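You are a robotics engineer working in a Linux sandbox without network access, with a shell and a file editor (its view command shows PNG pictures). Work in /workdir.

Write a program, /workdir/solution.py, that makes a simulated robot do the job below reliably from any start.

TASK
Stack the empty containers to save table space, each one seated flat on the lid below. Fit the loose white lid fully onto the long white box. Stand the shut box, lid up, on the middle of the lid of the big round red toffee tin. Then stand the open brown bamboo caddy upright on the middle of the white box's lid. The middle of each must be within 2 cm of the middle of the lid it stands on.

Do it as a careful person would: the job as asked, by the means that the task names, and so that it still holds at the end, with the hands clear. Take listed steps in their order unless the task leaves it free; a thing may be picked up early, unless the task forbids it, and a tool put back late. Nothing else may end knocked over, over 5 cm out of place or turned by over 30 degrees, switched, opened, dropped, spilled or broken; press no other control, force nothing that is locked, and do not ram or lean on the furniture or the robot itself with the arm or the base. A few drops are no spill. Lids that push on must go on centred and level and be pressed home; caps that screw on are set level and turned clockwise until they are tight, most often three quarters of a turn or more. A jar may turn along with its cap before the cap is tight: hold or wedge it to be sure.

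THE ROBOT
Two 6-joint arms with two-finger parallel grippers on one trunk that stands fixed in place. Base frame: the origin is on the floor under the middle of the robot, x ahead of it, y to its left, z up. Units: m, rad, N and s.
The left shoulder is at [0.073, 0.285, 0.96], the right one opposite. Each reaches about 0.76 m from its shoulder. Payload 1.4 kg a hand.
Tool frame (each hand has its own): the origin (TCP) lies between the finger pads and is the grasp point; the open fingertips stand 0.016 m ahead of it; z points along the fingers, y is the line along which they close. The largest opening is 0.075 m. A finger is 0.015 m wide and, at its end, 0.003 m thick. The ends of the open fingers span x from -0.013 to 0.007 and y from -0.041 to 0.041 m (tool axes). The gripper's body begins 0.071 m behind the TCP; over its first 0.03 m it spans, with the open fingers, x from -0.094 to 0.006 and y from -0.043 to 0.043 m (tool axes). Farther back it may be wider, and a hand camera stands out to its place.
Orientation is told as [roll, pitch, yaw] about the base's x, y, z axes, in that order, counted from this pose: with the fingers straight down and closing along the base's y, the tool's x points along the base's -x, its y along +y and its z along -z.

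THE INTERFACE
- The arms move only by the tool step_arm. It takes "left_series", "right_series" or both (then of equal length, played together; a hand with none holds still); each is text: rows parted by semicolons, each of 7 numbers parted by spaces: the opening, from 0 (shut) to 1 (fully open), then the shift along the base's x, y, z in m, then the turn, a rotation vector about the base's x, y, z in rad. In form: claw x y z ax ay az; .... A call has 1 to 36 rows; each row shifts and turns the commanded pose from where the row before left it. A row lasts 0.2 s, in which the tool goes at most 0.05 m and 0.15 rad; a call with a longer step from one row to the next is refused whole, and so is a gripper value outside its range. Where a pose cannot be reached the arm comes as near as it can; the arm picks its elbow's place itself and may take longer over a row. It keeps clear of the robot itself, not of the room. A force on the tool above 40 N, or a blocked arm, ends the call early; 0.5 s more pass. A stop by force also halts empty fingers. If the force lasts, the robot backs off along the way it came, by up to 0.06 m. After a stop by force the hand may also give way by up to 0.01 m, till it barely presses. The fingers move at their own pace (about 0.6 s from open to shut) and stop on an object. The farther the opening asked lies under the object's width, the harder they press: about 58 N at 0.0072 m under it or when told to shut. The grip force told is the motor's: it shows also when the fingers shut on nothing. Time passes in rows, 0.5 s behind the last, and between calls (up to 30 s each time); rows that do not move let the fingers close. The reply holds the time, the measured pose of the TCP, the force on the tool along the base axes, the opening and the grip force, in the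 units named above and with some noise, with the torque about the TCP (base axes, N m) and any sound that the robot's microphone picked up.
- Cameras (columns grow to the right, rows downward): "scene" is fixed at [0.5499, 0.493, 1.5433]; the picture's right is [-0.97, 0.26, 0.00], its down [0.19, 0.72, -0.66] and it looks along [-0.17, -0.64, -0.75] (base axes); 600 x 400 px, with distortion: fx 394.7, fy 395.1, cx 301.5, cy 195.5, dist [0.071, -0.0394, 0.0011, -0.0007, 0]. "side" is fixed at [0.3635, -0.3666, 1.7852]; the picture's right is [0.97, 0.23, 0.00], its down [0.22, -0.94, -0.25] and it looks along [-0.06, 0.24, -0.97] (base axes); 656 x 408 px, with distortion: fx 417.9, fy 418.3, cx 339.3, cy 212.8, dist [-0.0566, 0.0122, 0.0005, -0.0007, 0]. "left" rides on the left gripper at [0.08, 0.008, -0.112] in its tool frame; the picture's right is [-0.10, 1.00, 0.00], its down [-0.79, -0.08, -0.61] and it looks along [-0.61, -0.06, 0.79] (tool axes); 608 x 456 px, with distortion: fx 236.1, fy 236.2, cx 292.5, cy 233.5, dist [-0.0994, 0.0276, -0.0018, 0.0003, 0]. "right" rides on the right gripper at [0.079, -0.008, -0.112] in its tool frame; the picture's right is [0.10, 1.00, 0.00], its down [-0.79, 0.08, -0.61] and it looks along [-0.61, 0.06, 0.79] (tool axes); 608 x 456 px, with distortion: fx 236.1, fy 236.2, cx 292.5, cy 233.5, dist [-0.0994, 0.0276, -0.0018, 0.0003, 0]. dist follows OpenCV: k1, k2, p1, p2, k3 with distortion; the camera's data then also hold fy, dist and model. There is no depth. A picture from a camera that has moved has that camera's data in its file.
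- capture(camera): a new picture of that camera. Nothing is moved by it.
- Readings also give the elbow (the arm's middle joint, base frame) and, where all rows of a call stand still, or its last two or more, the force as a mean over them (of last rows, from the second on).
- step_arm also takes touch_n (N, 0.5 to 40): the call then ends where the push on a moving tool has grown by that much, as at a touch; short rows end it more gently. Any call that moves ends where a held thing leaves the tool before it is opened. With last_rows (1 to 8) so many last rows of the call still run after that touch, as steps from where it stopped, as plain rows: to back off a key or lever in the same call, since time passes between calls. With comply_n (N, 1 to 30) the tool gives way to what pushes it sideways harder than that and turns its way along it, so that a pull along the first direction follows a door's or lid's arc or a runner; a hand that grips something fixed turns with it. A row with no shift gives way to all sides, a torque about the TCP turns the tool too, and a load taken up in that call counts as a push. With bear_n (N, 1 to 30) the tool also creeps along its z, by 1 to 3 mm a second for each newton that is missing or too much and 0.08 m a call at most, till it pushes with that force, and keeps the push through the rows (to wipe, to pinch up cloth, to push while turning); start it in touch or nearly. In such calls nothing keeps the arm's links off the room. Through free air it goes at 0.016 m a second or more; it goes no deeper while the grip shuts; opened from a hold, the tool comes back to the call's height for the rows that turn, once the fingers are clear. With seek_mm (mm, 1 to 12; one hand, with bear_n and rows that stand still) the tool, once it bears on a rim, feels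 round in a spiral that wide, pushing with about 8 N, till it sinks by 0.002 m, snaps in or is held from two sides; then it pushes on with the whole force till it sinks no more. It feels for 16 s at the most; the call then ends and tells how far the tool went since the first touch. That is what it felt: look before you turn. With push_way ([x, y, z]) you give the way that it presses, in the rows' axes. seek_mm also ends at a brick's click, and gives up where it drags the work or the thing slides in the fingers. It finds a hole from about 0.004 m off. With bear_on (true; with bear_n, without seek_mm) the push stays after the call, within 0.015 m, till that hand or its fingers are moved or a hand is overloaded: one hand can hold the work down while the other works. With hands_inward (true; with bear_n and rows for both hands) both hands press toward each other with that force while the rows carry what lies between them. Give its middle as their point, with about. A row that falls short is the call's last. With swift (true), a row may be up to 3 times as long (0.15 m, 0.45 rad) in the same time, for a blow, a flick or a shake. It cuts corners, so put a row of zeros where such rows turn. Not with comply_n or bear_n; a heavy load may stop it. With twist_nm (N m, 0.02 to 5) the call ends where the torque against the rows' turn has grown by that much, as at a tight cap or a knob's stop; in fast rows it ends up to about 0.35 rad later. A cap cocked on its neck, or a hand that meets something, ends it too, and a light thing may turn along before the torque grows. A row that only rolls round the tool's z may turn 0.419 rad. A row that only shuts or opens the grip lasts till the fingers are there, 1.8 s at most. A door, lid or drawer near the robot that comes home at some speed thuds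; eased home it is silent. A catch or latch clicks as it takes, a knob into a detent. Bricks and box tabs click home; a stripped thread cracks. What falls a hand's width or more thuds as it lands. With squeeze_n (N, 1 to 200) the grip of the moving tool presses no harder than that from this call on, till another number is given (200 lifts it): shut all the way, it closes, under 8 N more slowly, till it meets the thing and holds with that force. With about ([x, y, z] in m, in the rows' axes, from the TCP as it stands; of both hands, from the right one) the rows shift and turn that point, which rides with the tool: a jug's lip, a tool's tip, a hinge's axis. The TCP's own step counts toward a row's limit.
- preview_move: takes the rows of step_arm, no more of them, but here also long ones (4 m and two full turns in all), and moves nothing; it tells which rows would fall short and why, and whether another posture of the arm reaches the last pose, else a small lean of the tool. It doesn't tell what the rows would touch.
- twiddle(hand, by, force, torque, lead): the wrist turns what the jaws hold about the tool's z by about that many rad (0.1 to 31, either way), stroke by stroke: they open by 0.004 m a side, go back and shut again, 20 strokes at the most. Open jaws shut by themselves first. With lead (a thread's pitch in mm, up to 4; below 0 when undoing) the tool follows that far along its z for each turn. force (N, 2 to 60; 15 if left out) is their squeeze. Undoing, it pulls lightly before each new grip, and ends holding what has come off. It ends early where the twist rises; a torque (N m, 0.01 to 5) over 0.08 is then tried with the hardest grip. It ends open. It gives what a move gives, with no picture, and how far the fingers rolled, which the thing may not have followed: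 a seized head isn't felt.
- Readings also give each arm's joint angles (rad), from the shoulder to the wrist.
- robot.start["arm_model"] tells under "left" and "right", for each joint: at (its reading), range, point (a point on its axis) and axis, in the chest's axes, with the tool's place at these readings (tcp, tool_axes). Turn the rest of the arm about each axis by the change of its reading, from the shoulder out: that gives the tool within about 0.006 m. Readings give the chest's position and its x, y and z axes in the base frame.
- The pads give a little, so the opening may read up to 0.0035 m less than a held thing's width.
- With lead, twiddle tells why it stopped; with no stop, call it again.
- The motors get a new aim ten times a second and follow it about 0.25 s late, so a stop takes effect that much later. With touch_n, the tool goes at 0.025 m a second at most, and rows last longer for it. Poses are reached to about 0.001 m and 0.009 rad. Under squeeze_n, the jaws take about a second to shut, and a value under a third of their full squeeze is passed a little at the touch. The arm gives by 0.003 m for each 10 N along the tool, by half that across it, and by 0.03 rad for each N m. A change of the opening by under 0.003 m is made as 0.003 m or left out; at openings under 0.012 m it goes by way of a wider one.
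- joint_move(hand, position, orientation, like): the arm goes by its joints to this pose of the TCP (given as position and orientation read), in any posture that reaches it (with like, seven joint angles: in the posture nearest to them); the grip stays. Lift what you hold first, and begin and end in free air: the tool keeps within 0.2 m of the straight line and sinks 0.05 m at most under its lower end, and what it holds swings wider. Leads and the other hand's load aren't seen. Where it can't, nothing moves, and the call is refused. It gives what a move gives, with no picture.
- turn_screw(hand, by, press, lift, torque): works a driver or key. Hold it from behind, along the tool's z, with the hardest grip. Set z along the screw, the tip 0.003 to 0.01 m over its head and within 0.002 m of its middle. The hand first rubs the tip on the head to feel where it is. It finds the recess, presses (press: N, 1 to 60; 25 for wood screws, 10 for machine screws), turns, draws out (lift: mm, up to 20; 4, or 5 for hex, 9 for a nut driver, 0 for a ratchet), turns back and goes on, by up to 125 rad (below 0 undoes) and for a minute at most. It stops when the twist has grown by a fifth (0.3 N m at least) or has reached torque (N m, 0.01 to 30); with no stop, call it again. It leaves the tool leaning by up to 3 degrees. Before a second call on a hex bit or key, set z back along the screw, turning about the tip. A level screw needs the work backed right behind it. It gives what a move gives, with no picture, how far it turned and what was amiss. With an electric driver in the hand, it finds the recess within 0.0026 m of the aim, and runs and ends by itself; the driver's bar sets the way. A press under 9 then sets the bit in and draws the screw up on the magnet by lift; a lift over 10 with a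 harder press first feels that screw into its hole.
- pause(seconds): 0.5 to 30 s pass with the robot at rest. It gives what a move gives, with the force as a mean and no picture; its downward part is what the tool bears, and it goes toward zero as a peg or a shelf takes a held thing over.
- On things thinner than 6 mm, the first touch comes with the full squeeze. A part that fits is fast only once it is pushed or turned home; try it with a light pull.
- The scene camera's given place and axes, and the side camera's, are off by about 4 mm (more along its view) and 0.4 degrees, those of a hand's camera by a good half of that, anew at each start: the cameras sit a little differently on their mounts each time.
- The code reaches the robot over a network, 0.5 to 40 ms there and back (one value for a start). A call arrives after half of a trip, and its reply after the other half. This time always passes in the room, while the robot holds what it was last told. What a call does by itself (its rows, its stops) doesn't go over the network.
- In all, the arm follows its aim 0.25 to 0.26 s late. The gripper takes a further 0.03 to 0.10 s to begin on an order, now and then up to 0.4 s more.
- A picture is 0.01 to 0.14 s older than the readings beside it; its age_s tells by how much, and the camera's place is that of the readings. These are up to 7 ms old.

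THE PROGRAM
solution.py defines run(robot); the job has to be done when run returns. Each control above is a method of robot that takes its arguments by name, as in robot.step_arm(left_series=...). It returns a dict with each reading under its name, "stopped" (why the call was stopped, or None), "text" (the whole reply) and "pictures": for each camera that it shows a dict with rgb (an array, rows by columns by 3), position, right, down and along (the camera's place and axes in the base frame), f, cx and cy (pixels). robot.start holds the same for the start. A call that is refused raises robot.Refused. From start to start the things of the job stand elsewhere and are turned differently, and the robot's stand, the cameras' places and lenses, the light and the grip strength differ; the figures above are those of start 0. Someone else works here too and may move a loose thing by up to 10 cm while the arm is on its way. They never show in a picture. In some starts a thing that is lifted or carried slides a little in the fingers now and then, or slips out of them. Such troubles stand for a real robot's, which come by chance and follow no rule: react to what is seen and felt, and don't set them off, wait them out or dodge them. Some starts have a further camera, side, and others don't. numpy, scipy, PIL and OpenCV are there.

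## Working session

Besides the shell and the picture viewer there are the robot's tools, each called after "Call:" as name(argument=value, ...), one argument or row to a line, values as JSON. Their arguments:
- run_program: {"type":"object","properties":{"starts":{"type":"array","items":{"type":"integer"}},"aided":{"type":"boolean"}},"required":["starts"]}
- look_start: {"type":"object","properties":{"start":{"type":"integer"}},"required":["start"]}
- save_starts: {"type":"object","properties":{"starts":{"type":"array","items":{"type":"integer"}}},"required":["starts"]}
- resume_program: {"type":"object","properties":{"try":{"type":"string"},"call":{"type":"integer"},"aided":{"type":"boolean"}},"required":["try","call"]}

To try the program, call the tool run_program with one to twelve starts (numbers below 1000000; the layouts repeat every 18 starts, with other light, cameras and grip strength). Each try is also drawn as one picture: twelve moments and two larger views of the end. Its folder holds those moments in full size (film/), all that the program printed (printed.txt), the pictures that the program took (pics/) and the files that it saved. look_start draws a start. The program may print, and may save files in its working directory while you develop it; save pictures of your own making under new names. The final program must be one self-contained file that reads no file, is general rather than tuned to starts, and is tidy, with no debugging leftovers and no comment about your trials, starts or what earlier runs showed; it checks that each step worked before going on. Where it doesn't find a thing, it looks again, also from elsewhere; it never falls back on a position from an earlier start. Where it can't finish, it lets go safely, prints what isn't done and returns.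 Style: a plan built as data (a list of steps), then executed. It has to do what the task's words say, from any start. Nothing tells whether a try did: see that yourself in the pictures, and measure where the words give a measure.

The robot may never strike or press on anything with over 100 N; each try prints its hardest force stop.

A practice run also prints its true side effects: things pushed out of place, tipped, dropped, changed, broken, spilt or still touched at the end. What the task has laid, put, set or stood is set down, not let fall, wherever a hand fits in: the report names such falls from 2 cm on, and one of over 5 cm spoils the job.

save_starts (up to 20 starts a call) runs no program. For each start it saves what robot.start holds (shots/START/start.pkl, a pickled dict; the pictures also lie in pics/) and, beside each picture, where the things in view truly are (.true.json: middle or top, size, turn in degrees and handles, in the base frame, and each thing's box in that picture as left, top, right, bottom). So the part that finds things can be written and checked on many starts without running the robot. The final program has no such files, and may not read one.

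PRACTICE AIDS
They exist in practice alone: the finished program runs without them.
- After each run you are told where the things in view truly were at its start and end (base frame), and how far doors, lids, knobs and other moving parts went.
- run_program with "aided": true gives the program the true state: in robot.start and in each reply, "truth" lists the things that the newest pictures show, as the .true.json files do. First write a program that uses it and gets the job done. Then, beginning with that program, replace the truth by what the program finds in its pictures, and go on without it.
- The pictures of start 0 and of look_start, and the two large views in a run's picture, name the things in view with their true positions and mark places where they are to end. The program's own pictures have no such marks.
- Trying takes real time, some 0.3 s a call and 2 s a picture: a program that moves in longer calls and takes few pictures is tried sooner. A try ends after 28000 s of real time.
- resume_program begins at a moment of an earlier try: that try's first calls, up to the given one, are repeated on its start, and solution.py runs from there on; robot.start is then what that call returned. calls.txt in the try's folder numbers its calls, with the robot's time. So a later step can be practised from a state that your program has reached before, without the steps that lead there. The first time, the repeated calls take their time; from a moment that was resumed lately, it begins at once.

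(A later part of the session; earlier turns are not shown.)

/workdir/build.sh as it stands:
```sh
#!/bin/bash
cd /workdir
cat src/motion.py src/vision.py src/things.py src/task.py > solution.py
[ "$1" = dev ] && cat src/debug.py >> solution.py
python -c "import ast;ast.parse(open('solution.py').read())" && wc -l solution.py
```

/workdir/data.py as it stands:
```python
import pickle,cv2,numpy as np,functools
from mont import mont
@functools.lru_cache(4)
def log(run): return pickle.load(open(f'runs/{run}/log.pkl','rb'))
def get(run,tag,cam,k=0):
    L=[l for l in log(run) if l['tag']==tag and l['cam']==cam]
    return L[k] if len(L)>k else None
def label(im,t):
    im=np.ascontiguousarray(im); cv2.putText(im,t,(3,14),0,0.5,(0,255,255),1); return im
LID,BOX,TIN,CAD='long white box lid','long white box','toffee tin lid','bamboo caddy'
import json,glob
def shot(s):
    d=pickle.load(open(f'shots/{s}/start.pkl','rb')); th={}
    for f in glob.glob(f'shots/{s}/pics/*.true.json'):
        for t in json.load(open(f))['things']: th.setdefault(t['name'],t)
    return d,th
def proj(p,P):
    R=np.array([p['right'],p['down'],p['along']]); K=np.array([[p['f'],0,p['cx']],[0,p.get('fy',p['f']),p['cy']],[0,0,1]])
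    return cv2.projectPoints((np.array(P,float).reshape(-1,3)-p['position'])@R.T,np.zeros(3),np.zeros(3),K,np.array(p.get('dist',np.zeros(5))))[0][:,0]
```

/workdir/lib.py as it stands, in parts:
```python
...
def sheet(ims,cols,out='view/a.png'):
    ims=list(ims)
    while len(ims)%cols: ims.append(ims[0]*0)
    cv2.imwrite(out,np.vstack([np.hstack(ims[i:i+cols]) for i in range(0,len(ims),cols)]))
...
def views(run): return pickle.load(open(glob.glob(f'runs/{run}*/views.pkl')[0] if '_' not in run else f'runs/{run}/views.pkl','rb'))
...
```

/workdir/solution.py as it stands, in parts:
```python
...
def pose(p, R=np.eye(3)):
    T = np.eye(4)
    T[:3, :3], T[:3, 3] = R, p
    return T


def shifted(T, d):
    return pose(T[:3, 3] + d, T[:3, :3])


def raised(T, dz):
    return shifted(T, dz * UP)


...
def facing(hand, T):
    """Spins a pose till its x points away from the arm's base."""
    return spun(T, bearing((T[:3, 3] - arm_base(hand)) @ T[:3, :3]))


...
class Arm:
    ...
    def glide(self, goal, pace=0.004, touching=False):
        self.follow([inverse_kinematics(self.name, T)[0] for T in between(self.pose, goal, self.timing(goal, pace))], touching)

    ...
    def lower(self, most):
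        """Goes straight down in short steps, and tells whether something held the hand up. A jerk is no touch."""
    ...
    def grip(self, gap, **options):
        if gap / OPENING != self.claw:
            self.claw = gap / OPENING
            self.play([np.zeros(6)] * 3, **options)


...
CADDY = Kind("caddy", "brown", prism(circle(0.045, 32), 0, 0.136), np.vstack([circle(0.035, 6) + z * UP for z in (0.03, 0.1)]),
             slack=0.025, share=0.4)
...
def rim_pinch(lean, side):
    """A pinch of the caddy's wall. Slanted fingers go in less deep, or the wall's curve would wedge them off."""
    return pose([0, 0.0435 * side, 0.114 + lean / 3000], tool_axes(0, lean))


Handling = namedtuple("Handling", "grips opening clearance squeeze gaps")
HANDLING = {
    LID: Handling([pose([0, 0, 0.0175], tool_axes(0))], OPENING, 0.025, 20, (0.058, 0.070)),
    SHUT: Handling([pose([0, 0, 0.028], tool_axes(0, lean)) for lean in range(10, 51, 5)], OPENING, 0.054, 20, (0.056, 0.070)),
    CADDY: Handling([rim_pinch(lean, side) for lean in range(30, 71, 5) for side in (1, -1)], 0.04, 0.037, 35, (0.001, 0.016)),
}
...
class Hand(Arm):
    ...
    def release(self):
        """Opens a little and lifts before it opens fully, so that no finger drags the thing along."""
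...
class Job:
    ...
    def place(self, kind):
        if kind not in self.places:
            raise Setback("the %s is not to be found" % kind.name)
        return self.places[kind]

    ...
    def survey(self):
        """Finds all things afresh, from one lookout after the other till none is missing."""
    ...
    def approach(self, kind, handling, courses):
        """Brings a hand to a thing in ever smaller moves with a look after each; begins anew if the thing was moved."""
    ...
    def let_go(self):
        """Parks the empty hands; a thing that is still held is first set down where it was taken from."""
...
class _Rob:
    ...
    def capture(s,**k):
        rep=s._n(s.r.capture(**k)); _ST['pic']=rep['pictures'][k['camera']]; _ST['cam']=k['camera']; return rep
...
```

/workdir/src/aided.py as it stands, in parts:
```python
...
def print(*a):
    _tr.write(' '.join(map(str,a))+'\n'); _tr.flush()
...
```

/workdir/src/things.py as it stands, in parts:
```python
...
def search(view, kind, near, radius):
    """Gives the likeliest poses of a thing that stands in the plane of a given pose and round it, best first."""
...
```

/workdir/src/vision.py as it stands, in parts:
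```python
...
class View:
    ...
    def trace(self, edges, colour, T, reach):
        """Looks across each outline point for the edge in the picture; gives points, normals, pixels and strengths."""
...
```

```bash
cd /workdir && for s in 52 34 5 51; do echo $s; cat -n runs/034_start$s/grid.txt | sort -k4,4n -k2,2n | tr -s ' \t' ' '; done
```

```text
52
 11 45 0 22 (6.0, 0, 130.6) (3.3, 5, 156.3) stopped in row 5 (left hand): the held t
 5 50 0 22 (7.2, 0, 130.8) (7.2, 1, 132.0) (6.0, 8, 131.5)
 2 55 0 22 (7.8, 0, 132.4) (7.8, 1, 133.6) stopped in row 8 (left hand): the held t
 12 55 0 22 (6.3, 0, 137.6) (6.0, 1, 138.4) (5.7, 3, 138.5)
 3 45 0 35 (6.6, 1, 130.9) (6.3, 0, 132.5) (6.0, 9, 130.2)
 10 50 0 35 (6.3, 0, 132.4) (6.3, 1, 133.1) (6.0, 2, 133.3)
 4 55 0 35 (6.3, 2, 133.3) (6.3, 3, 134.3) stopped in row 8 (left hand): the held t
 7 55 0 35 (8.4, 1, 130.7) (8.4, 1, 132.2) (7.5, 5, 132.1)
 9 45 0 200 (6.0, 2, 127.8) (6.0, 2, 128.8) (5.4, 4, 128.5)
 6 50 0 200 (6.0, 2, 131.1) stopped in row 11 (left hand): the held 
 1 55 0 200 (6.6, 1, 133.0) (6.6, 1, 134.6) (6.6, 1, 133.7)
 8 55 0 200 (6.6, 2, 131.3) (6.6, 3, 132.2) (6.6, 3, 131.5)
34
 10 45 0 22 (6.2, 2, 130.3) (6.2, 2, 130.8) (6.2, 2, 130.0)
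 7 50 0 22 (5.9, 1, 131.6) (6.2, 1, 132.2) (6.2, 0, 132.7)
 1 55 0 22 (6.2, 1, 133.7) (6.2, 2, 134.9) (6.2, 2, 133.1)
 8 55 0 22 (6.5, 3, 131.8) (6.5, 2, 133.2) (6.5, 2, 132.6)
 11 45 0 35 (5.9, 3, 131.2) (5.9, 3, 130.8) (5.9, 4, 130.8)
 9 50 0 35 (6.5, 1, 130.7) (6.5, 2, 131.4) stopped in row 5 (left hand): the held t
 2 55 0 35 (7.7, 0, 133.2) (6.5, 5, 134.3) (6.2, 7, 134.3)
 5 55 0 35 (6.2, 2, 135.9) (6.2, 2, 136.0) (6.2, 2, 134.8)
 4 45 0 200 (5.9, 1, 128.3) stopped in row 11 (left hand): the held 
 3 50 0 200 (6.2, 0, 133.1) (6.2, 2, 134.2) (6.2, 2, 133.3)
 6 55 0 200 (6.2, 2, 133.3) (6.2, 2, 134.6) (5.3, 3, 136.9)
 12 55 0 200 (6.5, 2, 133.1) (6.5, 2, 134.1) (5.6, 4, 134.5)
5
 1 45 0 22 (6.2, 0, 117.2) (6.2, 1, 117.9) (6.2, 1, 117.0)
 12 50 0 22 (6.4, 1, 115.8) (6.4, 1, 117.1) (6.4, 2, 116.8)
 5 55 0 22 (6.4, 1, 119.0) (6.4, 2, 120.1) (5.9, 3, 119.8)
 7 55 0 22 (6.4, 3, 117.3) (6.4, 3, 117.7) (6.4, 3, 117.8)
 10 45 0 35 (6.2, 2, 117.0) (6.2, 2, 117.3) (6.2, 2, 117.1)
 6 50 0 35 (6.2, 3, 115.5) (6.2, 3, 117.4) (6.2, 2, 116.3)
 4 55 0 35 (6.4, 2, 117.1) (6.4, 2, 116.9) (6.4, 2, 116.8)
 8 55 0 35 (6.2, 3, 117.0) (6.2, 3, 117.9) (6.2, 3, 116.7)
 11 45 0 200 (6.2, 2, 115.5) (6.2, 2, 116.1) (6.2, 2, 115.5)
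 3 50 0 200 (5.9, 1, 117.3) (5.9, 1, 118.9) (5.9, 0, 118.9)
 2 55 0 200 (6.2, 2, 117.7) (6.2, 2, 118.0) (2.8, 1, 136.9)
 9 55 0 200 (6.2, 3, 115.8) (6.2, 3, 116.7) (5.9, 3, 118.2)
51
 5 45 0 22 (6.3, 3, 117.8) (6.3, 3, 118.8) stopped in row 8 (left hand): the held t
 3 50 0 22 (6.3, 0, 127.6) (4.4, 3, 138.2) (4.4, 3, 138.5)
 1 55 0 22 (6.3, 1, 124.3) (6.3, 1, 125.6) (5.9, 4, 125.6)
 10 55 0 22 (7.0, 0, 122.2) (5.2, 4, 131.2) (5.2, 4, 131.8)
 11 45 0 35 (6.7, 0, 119.9) (6.3, 1, 120.7) (5.9, 4, 120.5)
 9 50 0 35 (6.3, 1, 121.6) (6.3, 2, 121.6) stopped in row 8 (left hand): the held t
 7 55 0 35 (7.0, 1, 122.8) (6.3, 2, 124.2) (6.3, 2, 123.8)
 8 55 0 35 (6.7, 2, 122.4) (6.7, 3, 123.1) (6.3, 3, 122.0)
 4 45 0 200 (5.9, 2, 117.3) (5.9, 2, 117.7) (5.9, 2, 117.9)
 12 50 0 200 (6.3, 1, 120.7) (6.3, 2, 121.1) (6.3, 2, 120.7)
 2 55 0 200 the caddy is out of reach
 6 55 0 200 (7.0, 1, 123.6) (7.0, 0, 124.2) stopped in row 8 (left hand): the held t
```

```bash
cd /workdir && cat > s20.py <<'EOF'
import re,glob,sys,numpy as np
for f in sorted(sum([glob.glob(f'runs/{p}_*/trace.txt') for p in sys.argv[1:]],[]),key=lambda f:int(f.split('start')[1].split('/')[0])):
    o={'lid':[],'shut box':[]}
    for l in open(f):
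        m=re.search(r'hold (lid|shut box) \[(.*?)\] \[(.*?)\] gap',l)
        if m:
            p=np.array(m[2].split(),float); r=np.array(m[3].split(),float); a=np.radians(r[1])
            o[m[1]].append('%.0f'%(p[0]*np.sin(a)+p[2]*np.cos(a))+('/%.0f'%r[1] if m[1]!='lid' else ''))
    print(f[5:16],'lid',*o['lid'][:8],'| box',*o['shut box'])
EOF
python s20.py 022 025 027 028
```

```text
022_start0/ lid 18 17 17 16 | box 27/20 28/20
022_start2/ lid 19 17 18 18 16 16 16 16 | box 30/30 30/30
022_start5/ lid 19 31 32 30 | box 27/34 28/35
022_start8/ lid 19 18 17 17 15 16 16 16 | box 26/34 26/35 26/35
022_start9/ lid 19 19 19 17 | box 28/40 28/40
022_start10 lid 17 16 16 15 | box 25/35 25/36
022_start11 lid 17 16 16 16 15 | box 30/40 30/40 30/40
022_start12 lid 20 19 20 18 19 19 18 | box 28/25 28/25 28/25
022_start13 lid | box
025_start13 lid 20 19 19 18 | box 29/30 29/30 29/30
022_start15 lid 17 17 17 17 | box 28/35 28/36 28/36
022_start16 lid 18 18 19 17 | box 28/40 27/41 27/41
025_start20 lid 18 17 18 18 15 | box 28/29 28/30 28/30
027_start20 lid 18 17 18 18 16 16 16 16 | box 26/29 26/30
025_start26 lid 19 19 19 18 17 | box 28/35 29/35
025_start28 lid 19 17 17 16 | box 26/35 26/35
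025_start30 lid 19 18 18 15 | box 27/25 27/24 28/25
025_start31 lid 19 18 19 17 | box 27/31 27/31 27/31
025_start32 lid 17 17 17 16 | box 26/44 25/44
025_start33 lid 19 18 18 17 | box 27/35 27/35 27/35
025_start34 lid 18 17 18 16 | box 27/40 28/40 28/40
027_start34 lid 18 17 17 16 | box 28/40 29/40 29/40
025_start35 lid 18 17 16 16 15 16 16 16 | box 29/35 29/36 29/36
027_start35 lid 28 28 28 27 27 | box 28/29 28/30 28/30 26/36 26/35 26/35
027_start36 lid 21 20 20 19 | box 25/20 25/20 25/20
027_start37 lid 19 18 19 17 | box 26/35 26/35 26/35
027_start38 lid 18 17 18 18 17 | box 28/29 28/30
027_start39 lid 18 18 18 17 | box 25/42 25/42 28/40
027_start40 lid 20 19 19 18 | box 27/40 28/41 28/40
027_start41 lid 17 17 17 17 16 | box 26/34 26/35 26/35
027_start42 lid 20 19 19 18 | box 27/34 28/35 28/35
028_start43 lid 18 17 18 18 17 | box 26/30 26/30 26/30
028_start44 lid 20 18 19 19 18 | box 26/34 27/35 27/35
028_start45 lid 17 16 17 15 | box 28/40 27/40
028_start46 lid 19 18 18 17 | box 25/34 25/35
028_start47 lid 20 19 20 19 18 | box 28/40 28/40
028_start48 lid 18 18 17 16 | box 26/25 26/25 26/25
028_start49 lid 18 18 19 18 | box 29/30 29/31 29/30
028_start50 lid 19 23 24 28 18 17 18 17 | box 24/43 25/44
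028_start51 lid 18 16 16 15 15 16 15 15 | box 28/35 28/35
028_start52 lid 17 17 17 16 | box 27/40 25/40 25/40
028_start53 lid 20 19 19 17 | box 29/30 28/30 29/30
028_start54 lid 19 18 17 17 | box 26/19 27/20
```

Call:
run_program(
  starts=[48,47,45],
  aided=true,
)

```text
start 48: the program ran to its end; ended at 634 s after 499 calls; force stops 0; side effects: none; picture: runs/035_start48/film.png
truly, at the start (base frame, m): long white box middle [0.415, -0.264, 0.776], turned -90.0 degrees; toffee tin lid middle [0.5, 0.0, 0.82], turned -90.0 degrees; bamboo caddy middle [0.442, 0.254, 0.818], turned -159.0 degrees; long white box lid middle [0.32, -0.18, 0.759], turned -90.0 degrees; toffee tin middle [0.5, 0.0, 0.788], turned -90.0 degrees; postal scale tare button middle [0.544, -0.435, 0.769], slid to -0.0 (shut 0.0, open 0.002); pen middle [0.565, -0.525, 0.755], turned -30.0 degrees
truly, at the end (base frame, m): long white box middle [0.415, -0.264, 0.776], turned -90.0 degrees; toffee tin lid middle [0.5, 0.0, 0.82], turned -90.0 degrees; bamboo caddy middle [0.442, 0.23, 0.818], turned -157.0 degrees; long white box lid middle [0.32, -0.18, 0.759], turned -90.0 degrees; tiny string bell clapper middle [0.65, 0.211, 0.755], turned to 0.1 degrees (shut -26.0, open 26.0); brass turtle middle [0.633, 0.411, 0.757], turned -50.0 degrees; tiny string bell middle [0.663, 0.204, 0.761], turned to 0.1 degrees (shut 0.0, open 360.0); toffee tin middle [0.5, 0.0, 0.788], turned -90.0 degrees; large poly bag middle [0.613, 0.544, 0.752]; tiny chain bell middle [0.675, 0.067, 0.756], turned to 0.0 degrees (shut 0.0, open 360.0); postal scale tare button middle [0.544, -0.435, 0.769], slid to -0.0 (shut 0.0, open 0.002); small string bell middle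 [0.79, 0.265, 0.764], turned to -3.0 degrees (shut 0.0, open 360.0); pen middle [0.565, -0.525, 0.755], turned -30.0 degrees
truly, parts that move: postal scale tare button slides from 0 (shut) to 2 (open) mm: -0 at the start, -0 to -0 on the way, -0 at the end; tiny string bell turns from 0 (shut) to 360 (open) degrees: 0.1 at the start, 0.1 to 0.1 on the way, 0.1 at the end; tiny chain bell turns from 0 (shut) to 360 (open) degrees: 0 at the start, 0 to 0 on the way, 0 at the end; small string bell turns from 0 (shut) to 360 (open) degrees: -3 at the start, -3 to -3 on the way, -3 at the end; mini cow bell clip jaw turns from 0 (shut) to 32 (open) degrees: -0 at the start, -0 to -0 on the way, -0 at the end; small chain bell turns from 0 (shut) to 360 (open) degrees: -0.2 at the start, -0.2 to -0.2 on the way, -0.2 at the end; mini cow bell clip turns from -55 (shut) to 55 (open) degrees: -0.6 at the start, -0.6 to -0.6 on the way, -0.6 at the end; tiny string bell clapper turns from -26 (shut) to 26 (open) degrees: 0.1 at the start, 0.1 to 0.1 on the way, 0.1 at the end

start 47: the program ran to its end; ended at 229 s after 184 calls; force stops 0; side effects: none; picture: runs/035_start47/film.png
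truly, at the start (base frame, m): long white box middle [0.507, -0.162, 0.776], turned -90.0 degrees; toffee tin lid middle [0.55, 0.05, 0.82], turned -90.0 degrees; bamboo caddy middle [0.387, 0.233, 0.818], turned -61.0 degrees; long white box lid middle [0.37, -0.13, 0.759], turned -90.0 degrees; toffee tin middle [0.55, 0.05, 0.788], turned -90.0 degrees; postal scale tare button middle [0.594, -0.385, 0.769], slid to -0.0 (shut 0.0, open 0.002); postal scale middle [0.68, -0.33, 0.759], turned -90.0 degrees; pen middle [0.615, -0.475, 0.755], turned -30.0 degrees
truly, at the end (base frame, m): long white box middle [0.507, -0.162, 0.776], turned -90.0 degrees; toffee tin lid middle [0.55, 0.05, 0.82], turned -90.0 degrees; bamboo caddy middle [0.371, 0.128, 0.818], turned -61.0 degrees; long white box lid middle [0.37, -0.13, 0.759], turned -90.0 degrees; toffee tin middle [0.55, 0.05, 0.788], turned -90.0 degrees; tiny chain bell middle [0.725, 0.117, 0.756], turned to 0.0 degrees (shut 0.0, open 360.0); postal scale tare button middle [0.594, -0.385, 0.769], slid to -0.0 (shut 0.0, open 0.002)
truly, parts that move: postal scale tare button slides from 0 (shut) to 2 (open) mm: -0 at the start, -0 to -0 on the way, -0 at the end; tiny string bell turns from 0 (shut) to 360 (open) degrees: 0.1 at the start, 0.1 to 0.1 on the way, 0.1 at the end; tiny chain bell turns from 0 (shut) to 360 (open) degrees: 0 at the start, 0 to 0 on the way, 0 at the end; small chain bell turns from 0 (shut) to 360 (open) degrees: -0.2 at the start, -0.2 to -0.2 on the way, -0.2 at the end; tiny string bell clapper turns from -26 (shut) to 26 (open) degrees: 0.1 at the start, 0.1 to 0.1 on the way, 0.1 at the end; small string bell clapper turns from -28 (shut) to 28 (open) degrees: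 -5.7 at the start, -5.7 to -5.7 on the way, -5.7 at the end; small string bell turns from 0 (shut) to 360 (open) degrees: -3 at the start, -3 to -3 on the way, -3 at the end

start 45: the program ran to its end; ended at 178 s after 143 calls; force stops 0; side effects: none; picture: runs/035_start45/film.png
truly, at the start (base frame, m): long white box middle [0.485, -0.221, 0.776], turned -90.0 degrees; toffee tin lid middle [0.55, 0.05, 0.82], turned -90.0 degrees; bamboo caddy middle [0.371, 0.204, 0.818], turned -13.0 degrees; long white box lid middle [0.37, -0.13, 0.759], turned -90.0 degrees; toffee tin middle [0.55, 0.05, 0.788], turned -90.0 degrees; postal scale tare button middle [0.594, -0.385, 0.769], slid to -0.0 (shut 0.0, open 0.002); postal scale middle [0.68, -0.33, 0.759], turned -90.0 degrees; pen middle [0.615, -0.475, 0.755], turned -30.0 degrees
truly, at the end (base frame, m): long white box middle [0.485, -0.221, 0.776], turned -90.0 degrees; toffee tin lid middle [0.55, 0.05, 0.82], turned -90.0 degrees; bamboo caddy middle [0.363, 0.196, 0.818], turned -12.0 degrees; long white box lid middle [0.37, -0.13, 0.759], turned -90.0 degrees; postal scale tare button middle [0.594, -0.385, 0.769], slid to -0.0 (shut 0.0, open 0.002); toffee tin middle [0.55, 0.05, 0.788], turned -90.0 degrees; pen middle [0.615, -0.475, 0.755], turned -30.0 degrees
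truly, parts that move: postal scale tare button slides from 0 (shut) to 2 (open) mm: -0 at the start, -0 to -0 on the way, -0 at the end; tiny string bell turns from 0 (shut) to 360 (open) degrees: 0.1 at the start, 0.1 to 0.1 on the way, 0.1 at the end; tiny chain bell turns from 0 (shut) to 360 (open) degrees: 0 at the start, 0 to 0 on the way, 0 at the end; small chain bell turns from 0 (shut) to 360 (open) degrees: -0.2 at the start, -0.2 to -0.2 on the way, -0.2 at the end
```

```bash
cd /workdir && for s in 48 47 45; do echo $s; cat -n runs/035_start$s/grid.txt | sort -k4,4n -k2,2n | tr -s ' \t' ' '; done
```

```text
48
 9 45 0 22 (6.7, 0, 125.5) (6.7, 1, 126.0) (6.4, 1, 126.4)
 7 50 0 22 (7.0, 0, 128.4) (6.4, 1, 128.2) (6.2, 2, 127.1)
 3 55 0 22 (7.6, 0, 129.1) (7.6, 0, 129.2) (7.3, 1, 128.3)
 6 55 0 22 (7.0, 0, 135.3) (7.0, 0, 135.1) (7.0, 0, 134.9)
 1 45 0 35 (6.7, 1, 123.1) (6.4, 1, 124.2) (6.4, 1, 123.3)
 4 50 0 35 (7.3, 0, 127.5) (6.2, 6, 128.5) (6.2, 5, 127.2)
 2 55 0 35 (7.3, 0, 132.3) (7.3, 0, 133.2) (7.3, 1, 132.2)
 11 55 0 35 (7.8, 0, 129.8) (7.8, 0, 129.9) (7.6, 0, 129.9)
 8 45 0 200 (6.4, 0, 128.0) (6.4, 1, 128.8) (6.4, 1, 127.9)
 12 50 0 200 (6.2, 3, 127.1) (6.2, 2, 127.2) (6.2, 3, 126.5)
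 5 55 0 200 (7.0, 1, 130.1) (6.7, 1, 131.8) (6.7, 2, 131.3)
 10 55 0 200 (6.4, 0, 135.1) (6.4, 1, 135.4) (6.4, 1, 135.1)
47
 2 45 0 22 (7.0, 0, 120.3) (7.0, 1, 120.5) (7.0, 1, 120.0)
 10 50 0 22 the caddy is out of reach
 3 55 0 22 the caddy is out of reach
 9 55 0 22 the caddy is out of reach
 12 45 0 35 (6.0, 2, 122.7) (6.0, 2, 123.0) (6.0, 3, 122.0)
 4 50 0 35 the caddy is out of reach
 5 55 0 35 the caddy is out of reach
 6 55 0 35 the caddy is out of reach
 8 45 0 200 (6.3, 2, 121.5) (6.3, 3, 121.7) (6.3, 3, 121.0)
 11 50 0 200 the caddy is out of reach
 1 55 0 200 the caddy is out of reach
 7 55 0 200 the caddy is out of reach
45
 11 45 0 22 the caddy is out of reach
 5 50 0 22 the caddy is out of reach
 2 55 0 22 the caddy is out of reach
 12 55 0 22 the caddy is out of reach
 3 45 0 35 (6.7, 0, 120.6) (6.7, 1, 121.0) (6.7, 1, 120.2)
 10 50 0 35 the caddy is out of reach
 4 55 0 35 the caddy is out of reach
 7 55 0 35 the caddy is out of reach
 9 45 0 200 (6.0, 0, 124.5) (6.0, 1, 124.2) (6.0, 1, 124.1)
 6 50 0 200 the caddy is out of reach
 1 55 0 200 the caddy is out of reach
 8 55 0 200 the caddy is out of reach
```

```bash
cd /workdir && cat > exp_cad.py <<'EOF'

def _run(robot):
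    job=Job(robot); job.survey()
    out=open('grid.txt','w')
    def state(hand):
        robot.capture(camera='side' if 'side' in job.fixed else 'scene'); t=_ST['truth']['bamboo caddy']
        return (round(hand.gap*1e3,1),t['tilt'],round(float(hand.pose[2,3]-t['centre'][2])*1e3+68,1))
    grid=list(product((50,),(0.002,-0.003,-0.008),(25,200)))*4
    np.random.default_rng(int(robot.start['left_joint angles'][1]*1000)%1000).shuffle(grid)
    home=facing('left',pose([0.5,0.27,0.75]))
    for lean,dz,sq in [(42,0,35)]+grid:
        H=HANDLING[CADDY]=Handling([raised(rim_pinch(lean,s),dz) for s in (1,-1)],0.04,0.037-dz,sq,(0.001,0.02))
        job.tried.clear(); res=[]; t0=None
        try:
            P=job.place(CADDY)
            hand,_=job.approach(CADDY,H,[[raised(facing('left',pose(P[:3,3])),0.03)]])
            T0=hand.pose; hand.load=CADDY; P=hand.taken_from=job.places[CADDY]; hand.hold=inv(hand.pose)@P; hand.cruise=0.77
            hand.grip(0,squeeze_n=sq); res.append(state(hand)); t0=_ST['clock']
            T0=shifted(T0,(home-P)[:3,3]*[1,1,0])
            hand.glide(raised(hand.pose,0.045),0.015); T=raised(T0,0.045); hand.glide(T,0.02); res.append([])
            for k in range(12 if lean==50 else 0):
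                hand.glide(shifted(T,[0,0.04*(-1)**k,0.0]),0.009); res[-1].append(round(hand.gap*1e3,1))
            res.append(state(hand)); res.append('held %.0f'%(_ST['clock']-t0))
            hand.glide(shifted(T0,[0,0,0.03]),0.01); hand.lower(0.055); hand.release(); job.places[CADDY]=pose(np.r_[home[:2,3],P[2,3]],P[:3,:3])
        except Setback as e:
            res.append('%s %.0f'%('DROP' if 'left the tool' in str(e) else str(e)[:20],_ST['clock']-(t0 or 0))); job.let_go(); job.survey()
        if lean==50: print(dz,sq,*res,file=out); out.flush()
        if CADDY not in job.places: break
EOF
./build.sh dev >/dev/null && cat exp_cad.py >> solution.py
cat > s21.py <<'EOF'
import glob,re,sys,collections
S=collections.defaultdict(lambda:[0,0,0,[],[]]); per=collections.Counter()
for f in sum([glob.glob(f'runs/{p}_*/grid.txt') for p in sys.argv[1:]],[]):
    for l in open(f):
        w=l.split(); k=(float(w[0]),int(w[1]))
        if w[-2] not in('held','DROP'): print(f[5:16],l.strip()[:60]); continue
        s=S[k]; s[0]+=1; s[1]+=float(w[-1]); s[2]+=w[-2]=='DROP'; per[f[5:16]]+=w[-2]=='DROP'; per[f[5:16]+'n']+=1
        st=[eval(x) for x in re.findall(r'\(.*?\)',l)]
        if len(st)>1: s[3].append(round(st[1][2]-st[0][2])); s[4].append(st[1][1])
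for k in sorted(S): s=S[k]; print(k,'n',s[0],'time %.0f'%s[1],'drops',s[2],'slides',sorted(s[3]),'tilts',sorted(s[4]))
print(dict(per))
EOF
```

```text
(no output)
```

Call:
run_program(
  starts=[52,34,51,50,5],
  aided=true,
)

```text
start 52: the program ran to its end; ended at 1236 s after 920 calls; force stops 0; side effects: caddy tipped; picture: runs/036_start52/film.png
truly, at the start (base frame, m): long white box middle [0.49, -0.283, 0.776], turned -90.0 degrees; toffee tin lid middle [0.55, 0.05, 0.82], turned -90.0 degrees; bamboo caddy middle [0.488, 0.331, 0.818], turned 13.0 degrees; long white box lid middle [0.37, -0.13, 0.759], turned -90.0 degrees; toffee tin middle [0.55, 0.05, 0.788], turned -90.0 degrees
truly, at the end (base frame, m): long white box middle [0.49, -0.283, 0.776], turned -90.0 degrees; toffee tin lid middle [0.55, 0.05, 0.82], turned -90.0 degrees; bamboo caddy middle [0.379, 0.298, 0.796], turned -89.0 degrees; long white box lid middle [0.37, -0.13, 0.759], turned -90.0 degrees; postal scale tare button middle [0.594, -0.385, 0.769], slid to -0.0 (shut 0.0, open 0.002); toffee tin middle [0.55, 0.05, 0.788], turned -90.0 degrees; pen middle [0.615, -0.475, 0.755], turned -30.0 degrees
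truly, parts that move: postal scale tare button slides from 0 (shut) to 2 (open) mm: -0 at the start, -0 to -0 on the way, -0 at the end; tiny string bell turns from 0 (shut) to 360 (open) degrees: 0.1 at the start, 0.1 to 0.1 on the way, 0.1 at the end; tiny chain bell turns from 0 (shut) to 360 (open) degrees: 0 at the start, 0 to 0 on the way, 0 at the end; small string bell turns from 0 (shut) to 360 (open) degrees: -3 at the start, -3 to -3 on the way, -3 at the end; mini cow bell clip jaw turns from 0 (shut) to 32 (open) degrees: -0 at the start, -0 to -0 on the way, -0 at the end; small chain bell turns from 0 (shut) to 360 (open) degrees: -0.2 at the start, -0.2 to -0.2 on the way, -0.2 at the end; mini cow bell clip turns from -55 (shut) to 55 (open) degrees: -0.6 at the start, -0.6 to -0.6 on the way, -0.6 at the end; mini cow bell clip jaw turns from 0 (shut) to 32 (open) degrees: -0 at the start, -0 to -0 on the way, -0 at the end

start 34: the program ran to its end; ended at 1580 s after 1187 calls; force stops 0; side effects: none; picture: runs/036_start34/film.png
truly, at the start (base frame, m): long white box middle [0.49, -0.283, 0.776], turned -90.0 degrees; toffee tin lid middle [0.55, 0.05, 0.82], turned -90.0 degrees; bamboo caddy middle [0.488, 0.331, 0.818], turned 13.0 degrees; long white box lid middle [0.37, -0.13, 0.759], turned -90.0 degrees; toffee tin middle [0.55, 0.05, 0.788], turned -90.0 degrees; postal scale tare button middle [0.594, -0.385, 0.769], slid to -0.0 (shut 0.0, open 0.002); pen middle [0.615, -0.475, 0.755], turned -30.0 degrees
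truly, at the end (base frame, m): long white box middle [0.49, -0.283, 0.776], turned -90.0 degrees; toffee tin lid middle [0.55, 0.05, 0.82], turned -90.0 degrees; bamboo caddy middle [0.51, 0.278, 0.818], turned -128.0 degrees; long white box lid middle [0.37, -0.13, 0.759], turned -90.0 degrees; toffee tin middle [0.55, 0.05, 0.788], turned -90.0 degrees; tiny string bell middle [0.713, 0.254, 0.761], turned to 0.1 degrees (shut 0.0, open 360.0); tiny chain bell middle [0.725, 0.117, 0.756], turned to 0.0 degrees (shut 0.0, open 360.0); brass turtle middle [0.683, 0.461, 0.757], turned -50.0 degrees; small string bell middle [0.841, 0.315, 0.764], turned to -3.0 degrees (shut 0.0, open 360.0); postal scale tare button middle [0.594, -0.385, 0.769], slid to -0.0 (shut 0.0, open 0.002); small chain bell middle [0.776, 0.019, 0.756], turned to -0.2 degrees (shut 0.0, open 360.0); mini cow bell clip jaw middle [0.854, 0.101, 0.793], turned to -0.0 degrees (shut 0.0, open 32.0)
truly, parts that move: postal scale tare button slides from 0 (shut) to 2 (open) mm: -0 at the start, -0 to -0 on the way, -0 at the end; tiny string bell turns from 0 (shut) to 360 (open) degrees: 0.1 at the start, 0.1 to 0.1 on the way, 0.1 at the end; tiny chain bell turns from 0 (shut) to 360 (open) degrees: 0 at the start, 0 to 0 on the way, 0 at the end; small string bell turns from 0 (shut) to 360 (open) degrees: -3 at the start, -3 to -3 on the way, -3 at the end; small chain bell clapper turns from -26 (shut) to 26 (open) degrees: 0 at the start, 0 to 0 on the way, 0 at the end; mini cow bell clip jaw turns from 0 (shut) to 32 (open) degrees: -0 at the start, -0 to -0 on the way, -0 at the end; small chain bell turns from 0 (shut) to 360 (open) degrees: -0.2 at the start, -0.2 to -0.2 on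 the way, -0.2 at the end; mini cow bell clip turns from -55 (shut) to 55 (open) degrees: -0.6 at the start, -0.6 to -0.6 on the way, -0.6 at the end

start 51: the program ran to its end; ended at 1537 s after 1154 calls; force stops 0; side effects: none; picture: runs/036_start51/film.png
truly, at the start (base frame, m): long white box middle [0.519, -0.214, 0.776], turned -90.0 degrees; toffee tin lid middle [0.55, 0.0, 0.82], turned -90.0 degrees; bamboo caddy middle [0.424, 0.198, 0.818], turned 122.0 degrees; long white box lid middle [0.37, -0.18, 0.759], turned -90.0 degrees; toffee tin middle [0.55, 0.0, 0.788], turned -90.0 degrees; postal scale tare button middle [0.594, -0.435, 0.769], slid to -0.0 (shut 0.0, open 0.002); postal scale middle [0.68, -0.38, 0.759], turned -90.0 degrees
truly, at the end (base frame, m): long white box middle [0.519, -0.214, 0.776], turned -90.0 degrees; toffee tin lid middle [0.55, 0.0, 0.82], turned -90.0 degrees; bamboo caddy middle [0.515, 0.266, 0.818], turned -161.0 degrees; long white box lid middle [0.37, -0.18, 0.759], turned -90.0 degrees; toffee tin middle [0.55, 0.0, 0.788], turned -90.0 degrees; tiny string bell middle [0.713, 0.204, 0.761], turned to 0.1 degrees (shut 0.0, open 360.0); brass turtle middle [0.683, 0.411, 0.757], turned -50.0 degrees; tiny chain bell middle [0.725, 0.067, 0.756], turned to 0.0 degrees (shut 0.0, open 360.0); large poly bag middle [0.663, 0.544, 0.752]; small string bell middle [0.84, 0.265, 0.764], turned to -3.0 degrees (shut 0.0, open 360.0); postal scale tare button middle [0.594, -0.435, 0.769], slid to -0.0 (shut 0.0, open 0.002); small chain bell clapper middle [0.763, -0.034, 0.753], turned to 0.0 degrees (shut -26.0, open 26.0)
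truly, parts that move: postal scale tare button slides from 0 (shut) to 2 (open) mm: -0 at the start, -0 to -0 on the way, -0 at the end; tiny string bell turns from 0 (shut) to 360 (open) degrees: 0.1 at the start, 0.1 to 0.1 on the way, 0.1 at the end; tiny chain bell turns from 0 (shut) to 360 (open) degrees: 0 at the start, 0 to 0 on the way, 0 at the end; small chain bell clapper turns from -26 (shut) to 26 (open) degrees: 0 at the start, 0 to 0 on the way, 0 at the end; small chain bell turns from 0 (shut) to 360 (open) degrees: -0.2 at the start, -0.2 to -0.2 on the way, -0.2 at the end; small string bell turns from 0 (shut) to 360 (open) degrees: -3 at the start, -3 to -3 on the way, -3 at the end; mini cow bell clip jaw turns from 0 (shut) to 32 (open) degrees: -0 at the start, -0 to -0 on the way, -0 at the end; mini cow bell clip turns from -55 (shut) to 55 (open) degrees: -0.6 at the start, -0.6 to -0.6 on the way, -0.6 at the end

start 50: the program ran to its end; ended at 687 s after 517 calls; force stops 0; side effects: caddy tipped; picture: runs/036_start50/film.png
truly, at the start (base frame, m): long white box middle [0.537, -0.357, 0.776], turned -90.0 degrees; toffee tin lid middle [0.6, 0.0, 0.82], turned -90.0 degrees; bamboo caddy middle [0.556, 0.181, 0.818], turned -141.0 degrees; long white box lid middle [0.42, -0.18, 0.759], turned -90.0 degrees; toffee tin middle [0.6, 0.0, 0.788], turned -90.0 degrees
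truly, at the end (base frame, m): long white box middle [0.537, -0.357, 0.776], turned -90.0 degrees; toffee tin lid middle [0.6, 0.0, 0.82], turned -90.0 degrees; bamboo caddy middle [0.617, 0.264, 0.796], turned -103.0 degrees; long white box lid middle [0.42, -0.18, 0.759], turned -90.0 degrees
truly, parts that move: postal scale tare button slides from 0 (shut) to 2 (open) mm: -0 at the start, -0 to -0 on the way, -0 at the end; tiny string bell turns from 0 (shut) to 360 (open) degrees: 0.1 at the start, 0.1 to 0.1 on the way, 0.1 at the end; tiny chain bell turns from 0 (shut) to 360 (open) degrees: 0 at the start, 0 to 0 on the way, 0 at the end; small string bell turns from 0 (shut) to 360 (open) degrees: -3 at the start, -3 to -3 on the way, -3 at the end; small chain bell turns from 0 (shut) to 360 (open) degrees: -0.2 at the start, -0.2 to -0.2 on the way, -0.2 at the end; mini cow bell clip jaw turns from 0 (shut) to 32 (open) degrees: -0 at the start, -0 to -0 on the way, -0 at the end; mini cow bell clip jaw turns from 0 (shut) to 32 (open) degrees: -0 at the start, -0 to -0 on the way, -0 at the end; mini cow bell clip jaw turns from 0 (shut) to 32 (open) degrees: -0 at the start, -0 to -0 on the way, -0 at the end

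start 5: the program ran to its end; ended at 1631 s after 1231 calls; force stops 0; side effects: none; picture: runs/036_start5/film.png
truly, at the start (base frame, m): long white box middle [0.494, -0.354, 0.776], turned -90.0 degrees; toffee tin lid middle [0.55, 0.0, 0.82], turned -90.0 degrees; bamboo caddy middle [0.531, 0.211, 0.818], turned -15.0 degrees; long white box lid middle [0.37, -0.18, 0.759], turned -90.0 degrees; toffee tin middle [0.55, 0.0, 0.788], turned -90.0 degrees
truly, at the end (base frame, m): long white box middle [0.494, -0.354, 0.776], turned -90.0 degrees; toffee tin lid middle [0.55, 0.0, 0.82], turned -90.0 degrees; bamboo caddy middle [0.508, 0.271, 0.818], turned -104.0 degrees; long white box lid middle [0.37, -0.18, 0.759], turned -90.0 degrees; brass turtle middle [0.683, 0.411, 0.757], turned -50.0 degrees; tiny string bell middle [0.713, 0.204, 0.761], turned to 0.1 degrees (shut 0.0, open 360.0); large poly bag middle [0.663, 0.544, 0.752]; toffee tin middle [0.55, 0.0, 0.788], turned -90.0 degrees; tiny chain bell middle [0.725, 0.067, 0.756], turned to 0.0 degrees (shut 0.0, open 360.0); small string bell middle [0.84, 0.265, 0.764], turned to -3.0 degrees (shut 0.0, open 360.0); postal scale tare button middle [0.594, -0.435, 0.769], slid to -0.0 (shut 0.0, open 0.002); iron frog figurine middle [0.798, 0.54, 0.767], turned -120.0 degrees
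truly, parts that move: postal scale tare button slides from 0 (shut) to 2 (open) mm: -0 at the start, -0 to -0 on the way, -0 at the end; tiny string bell turns from 0 (shut) to 360 (open) degrees: 0.1 at the start, 0.1 to 0.1 on the way, 0.1 at the end; tiny chain bell turns from 0 (shut) to 360 (open) degrees: 0 at the start, 0 to 0 on the way, 0 at the end; small chain bell turns from 0 (shut) to 360 (open) degrees: -0.2 at the start, -0.2 to -0.2 on the way, -0.2 at the end; small string bell turns from 0 (shut) to 360 (open) degrees: -3 at the start, -3 to -3 on the way, -3 at the end; mini cow bell clip jaw turns from 0 (shut) to 32 (open) degrees: -0 at the start, -0 to -0 on the way, -0 at the end; mini cow bell clip turns from -55 (shut) to 55 (open) degrees: -0.6 at the start, -0.6 to -0.6 on the way, -0.6 at the end; mini cow bell clip jaw turns from 0 (shut) to 32 (open) degrees: -0 at the start, -0 to -0 on the way, -0 at the end
```

```bash
cd /workdir && python s21.py 036
```

```text
036_start50 0.002 25 the caddy is out of  616
036_start50 0.002 25 the caddy is out of  616
036_start50 -0.008 200 the caddy is out of  616
036_start50 0.002 200 the caddy is out of  616
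036_start50 0.002 25 the caddy is out of  616
036_start50 -0.008 25 the caddy is out of  616
036_start50 -0.003 25 the caddy is out of  616
036_start50 -0.003 25 the caddy is out of  616
036_start50 -0.003 200 the caddy is out of  616
036_start50 -0.003 200 the caddy is out of  616
036_start50 -0.008 200 the caddy is out of  616
036_start50 0.002 200 the caddy is out of  616
036_start50 0.002 25 the caddy is out of  616
036_start50 -0.003 200 the caddy is out of  616
036_start50 -0.003 25 the caddy is out of  616
(-0.008, 25) n 17 time 471 drops 2 slides [-1, -1, -1, 0, 1, 1, 1, 1, 1, 1, 2, 2, 2, 2, 3] tilts [0, 2, 2, 3, 3, 4, 4, 5, 5, 6, 7, 7, 8, 8, 16]
(-0.008, 200) n 18 time 501 drops 1 slides [-2, -1, -1, 0, 0, 0, 0, 1, 1, 1, 1, 1, 2, 2, 2, 18, 32] tilts [1, 1, 2, 2, 3, 3, 5, 5, 6, 6, 7, 8, 9, 10, 11, 13, 17]
(-0.003, 25) n 16 time 416 drops 2 slides [-1, 0, 0, 0, 0, 0, 0, 1, 1, 2, 3, 3, 3, 3] tilts [1, 2, 3, 4, 4, 5, 7, 7, 7, 8, 8, 8, 9, 11]
(-0.003, 200) n 17 time 442 drops 2 slides [0, 0, 0, 1, 1, 1, 1, 1, 1, 2, 2, 2, 2, 3, 3] tilts [0, 1, 3, 3, 3, 3, 3, 5, 5, 6, 7, 8, 9, 12, 13]
(0.002, 25) n 14 time 331 drops 3 slides [-1, 0, 0, 1, 1, 1, 1, 2, 2, 3, 4] tilts [0, 1, 1, 1, 1, 3, 6, 7, 8, 9, 16]
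(0.002, 200) n 18 time 465 drops 3 slides [0, 0, 1, 1, 1, 1, 1, 1, 2, 2, 2, 2, 2, 2, 2] tilts [0, 1, 3, 4, 4, 4, 4, 5, 5, 6, 6, 6, 8, 9, 10]
{'036_start34': 2, '036_start34n': 24, '036_start50': 1, '036_start50n': 9, '036_start5/': 2, '036_start5/n': 24, '036_start52': 5, '036_start52n': 19, '036_start51': 3, '036_start51n': 24}
```

```bash
cd /workdir && grep -H DROP runs/036*/grid.txt | cut -c10-200; grep -h "^-0.003" runs/036_start52/grid.txt | head -8; grep -h -B3 -A1 "left the tool" runs/036_start52/trace.txt | grep -v LETGO | cut -c1-130 | head -30
```

```text
start34/grid.txt:-0.008 200 (8.4, 3, 123.7) DROP 2
start34/grid.txt:-0.008 25 (8.7, 0, 124.4) [] DROP 4
start5/grid.txt:-0.008 25 (8.4, 0, 109.3) [8.4, 8.4, 8.4, 8.4, 8.4, 8.4, 8.4, 8.4, 8.4, 8.4] DROP 27
start5/grid.txt:0.002 200 (5.6, 2, 118.3) [5.6, 9.0] DROP 7
start50/grid.txt:0.002 200 (6.3, 0, 134.9) [5.9, 5.6, 4.8, 4.8] DROP 13
start51/grid.txt:0.002 25 (6.7, 0, 120.7) DROP 2
start51/grid.txt:-0.003 25 (6.7, 2, 115.9) [] DROP 4
start51/grid.txt:0.002 25 (6.3, 2, 120.7) DROP 2
start52/grid.txt:-0.003 25 (7.5, 0, 129.8) DROP 2
start52/grid.txt:-0.003 200 (7.2, 2, 127.8) DROP 2
start52/grid.txt:0.002 25 (6.0, 2, 134.6) DROP 3
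start52/grid.txt:-0.003 200 (6.9, 0, 129.4) [] DROP 4
start52/grid.txt:0.002 200 (5.7, 0, 134.2) [5.7] DROP 5
-0.003 25 (7.2, 0, 132.7) [7.2, 7.2, 7.2, 7.2, 7.2, 7.2, 7.2, 6.6, 6.6, 6.6, 6.6, 6.6] (6.6, 4, 133.6) held 29
-0.003 25 (7.5, 0, 129.8) DROP 2
-0.003 200 (7.2, 2, 127.8) DROP 2
-0.003 200 (6.0, 3, 135.0) [5.4, 5.4, 5.4, 5.4, 5.4, 5.4, 5.4, 4.8, 4.8, 4.5, 4.5, 4.5] (4.5, 13, 136.8) held 29
-0.003 200 (6.3, 4, 127.2) [5.7, 5.7, 5.7, 5.7, 5.7, 5.7, 5.7, 5.4, 5.4, 5.4, 5.4, 5.4] (5.4, 9, 128.3) held 29
-0.003 25 (6.6, 4, 130.0) [6.3, 6.3, 6.3, 6.3, 6.3, 6.3, 6.3, 6.3, 6.3, 6.3, 6.3, 6.3] (6.3, 8, 129.1) held 29
-0.003 200 (6.9, 0, 129.4) [] DROP 4
262.3     mv l c206 [512.  234.2 880.3] err [0.3 0.5 0.2] f [-0.5  1.   1.6] 
265.0   grip left 0 gap 0.0075
266.5     mv l c209 [510.2 233.3 921.7] err [-2.5 -1.3 -3.1] f [ 0.4  1.7 -3.8] 
267.5 !! [] stopped in row 1 (left hand): the held thing left the tool; the commanded pose is now the measured one
270.5     mv l c212 [508.9 232.3 929.3] err [ 0.   0.  -0.1] f [3.7 0.9 0.7] 
--
378.3     mv l c292 [518.7 220.3 883. ] err [-0.8 -0.6 -1.4] f [ 0.4 -0.1  2.4] 
379.2     mv l c293 [519.2 222.  878.6] err [-0.3  1.1 -0.8] f [0.4 0.5 2.1] 
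380.7   grip left 0 gap 0.0072
382.2 !! [] stopped in row 4 (left hand): the held thing left the tool; the commanded pose is now the measured one
385.4     mv l c298 [514.  221.4 917.4] err [-0.  0. -0.] f [ 3.4 -0.6 -0.1] 
--
686.1     mv l c526 [517.4 314.2 884.8] err [-0.7  0.2 -0.9] f [ 1.9 -0.2 -1.4] 
689.0   grip left 0 gap 0.006
690.3     mv l c529 [514.4 313.7 924.4] err [-3.4 -0.2 -7.2] f [ 0.3 -0.9 -4.2] 
691.9 !! [] stopped in row 1 (left hand): the held thing left the tool; the commanded pose is now the measured one
695.0     mv l c532 [499.3 317.1 936.4] err [0. 0. 0.] f [-0.6  0.4 -1.5] 
--
1058.9   grip left 0 gap 0.0069
1060.2     mv l c798 [491.8 231.9 919.5] err [-3.4  0.3 -4.9] f [ 0.2  0.1 -3.8] 
1060.9     mv l c799 [492.2 232.  925. ] err [ 0.  -0.4  0.6] f [ 3.1 -0.3  0.1] 
1063.2 !! [] stopped in row 5 (left hand): the held thing left the tool; the commanded pose is now the measured one
1066.2     mv l c802 [491.9 270.9 925.6] err [-0.   0.1  0. ] f [ 3.  -1.  -0.4] 
--
1168.5     mv l c882 [503.5 233.1 923.9] err [-3.9 -0.7 -5.3] f [ 2.3  1.2 -2.8] 
1169.2     mv l c883 [489.7 234.7 932. ] err [ 0.8 -0.2  2.8] f [ 5.3  0.4 -0.4] 
1170.8     mv l c884 [486.3 274.6 926. ] err [-2.6 -0.3 -3.2] f [ 4.4 -0.7  1.8] 
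1172.6 !! [] stopped in row 5 (left hand): the held thing left the tool; the commanded pose is now the measured one
1176.3     mv l c887 [486.8 240.1 927.5] err [0.  0.3 0.1] f [ 1.9 -0.7 -0.6] 
```

```bash
cd /workdir && cat > s22.py <<'EOF'
from lib import *
import pickle,sys
ims=[]
for run in sys.argv[1:]:
    L=pickle.load(open(f'runs/{run}/views.pkl','rb'))
    ids=[i for i,l in enumerate(L) if l['cam']=='side']
    if ids:
        l=L[ids[-1]]; im=cv2.imdecode(l['png'],1); t=l['truth'].get('bamboo caddy'); print(run,ids[-1],t and {k:t[k] for k in t if k not in('box',)})
        ims.append(caption(im.copy(),run))
sheet(ims,2)
EOF
python s22.py 027_start34 028_start52 036_start52 036_start50; ls runs/030_start52/pics | tail -3
```

```text
027_start34 112 {'name': 'bamboo caddy', 'centre': [0.647, 0.252, 0.795], 'size': [0.092, 0.092, 0.136], 'yaw': -140.0, 'tilt': 90, 'foot_top_z': [0.733, 0.857]}
028_start52 55 {'name': 'bamboo caddy', 'centre': [0.526, 0.209, 0.828], 'size': [0.092, 0.092, 0.136], 'yaw': 10.0, 'tilt': 51, 'foot_top_z': [0.743, 0.913]}
036_start52 134 {'name': 'bamboo caddy', 'centre': [0.379, 0.298, 0.796], 'size': [0.092, 0.092, 0.136], 'yaw': -89.0, 'tilt': 90, 'foot_top_z': [0.731, 0.861]}
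036_start50 107 {'name': 'bamboo caddy', 'centre': [0.617, 0.264, 0.796], 'size': [0.092, 0.092, 0.136], 'yaw': -103.0, 'tilt': 90, 'foot_top_z': [0.737, 0.855]}
161_side.png
163_side.json
163_side.png
```

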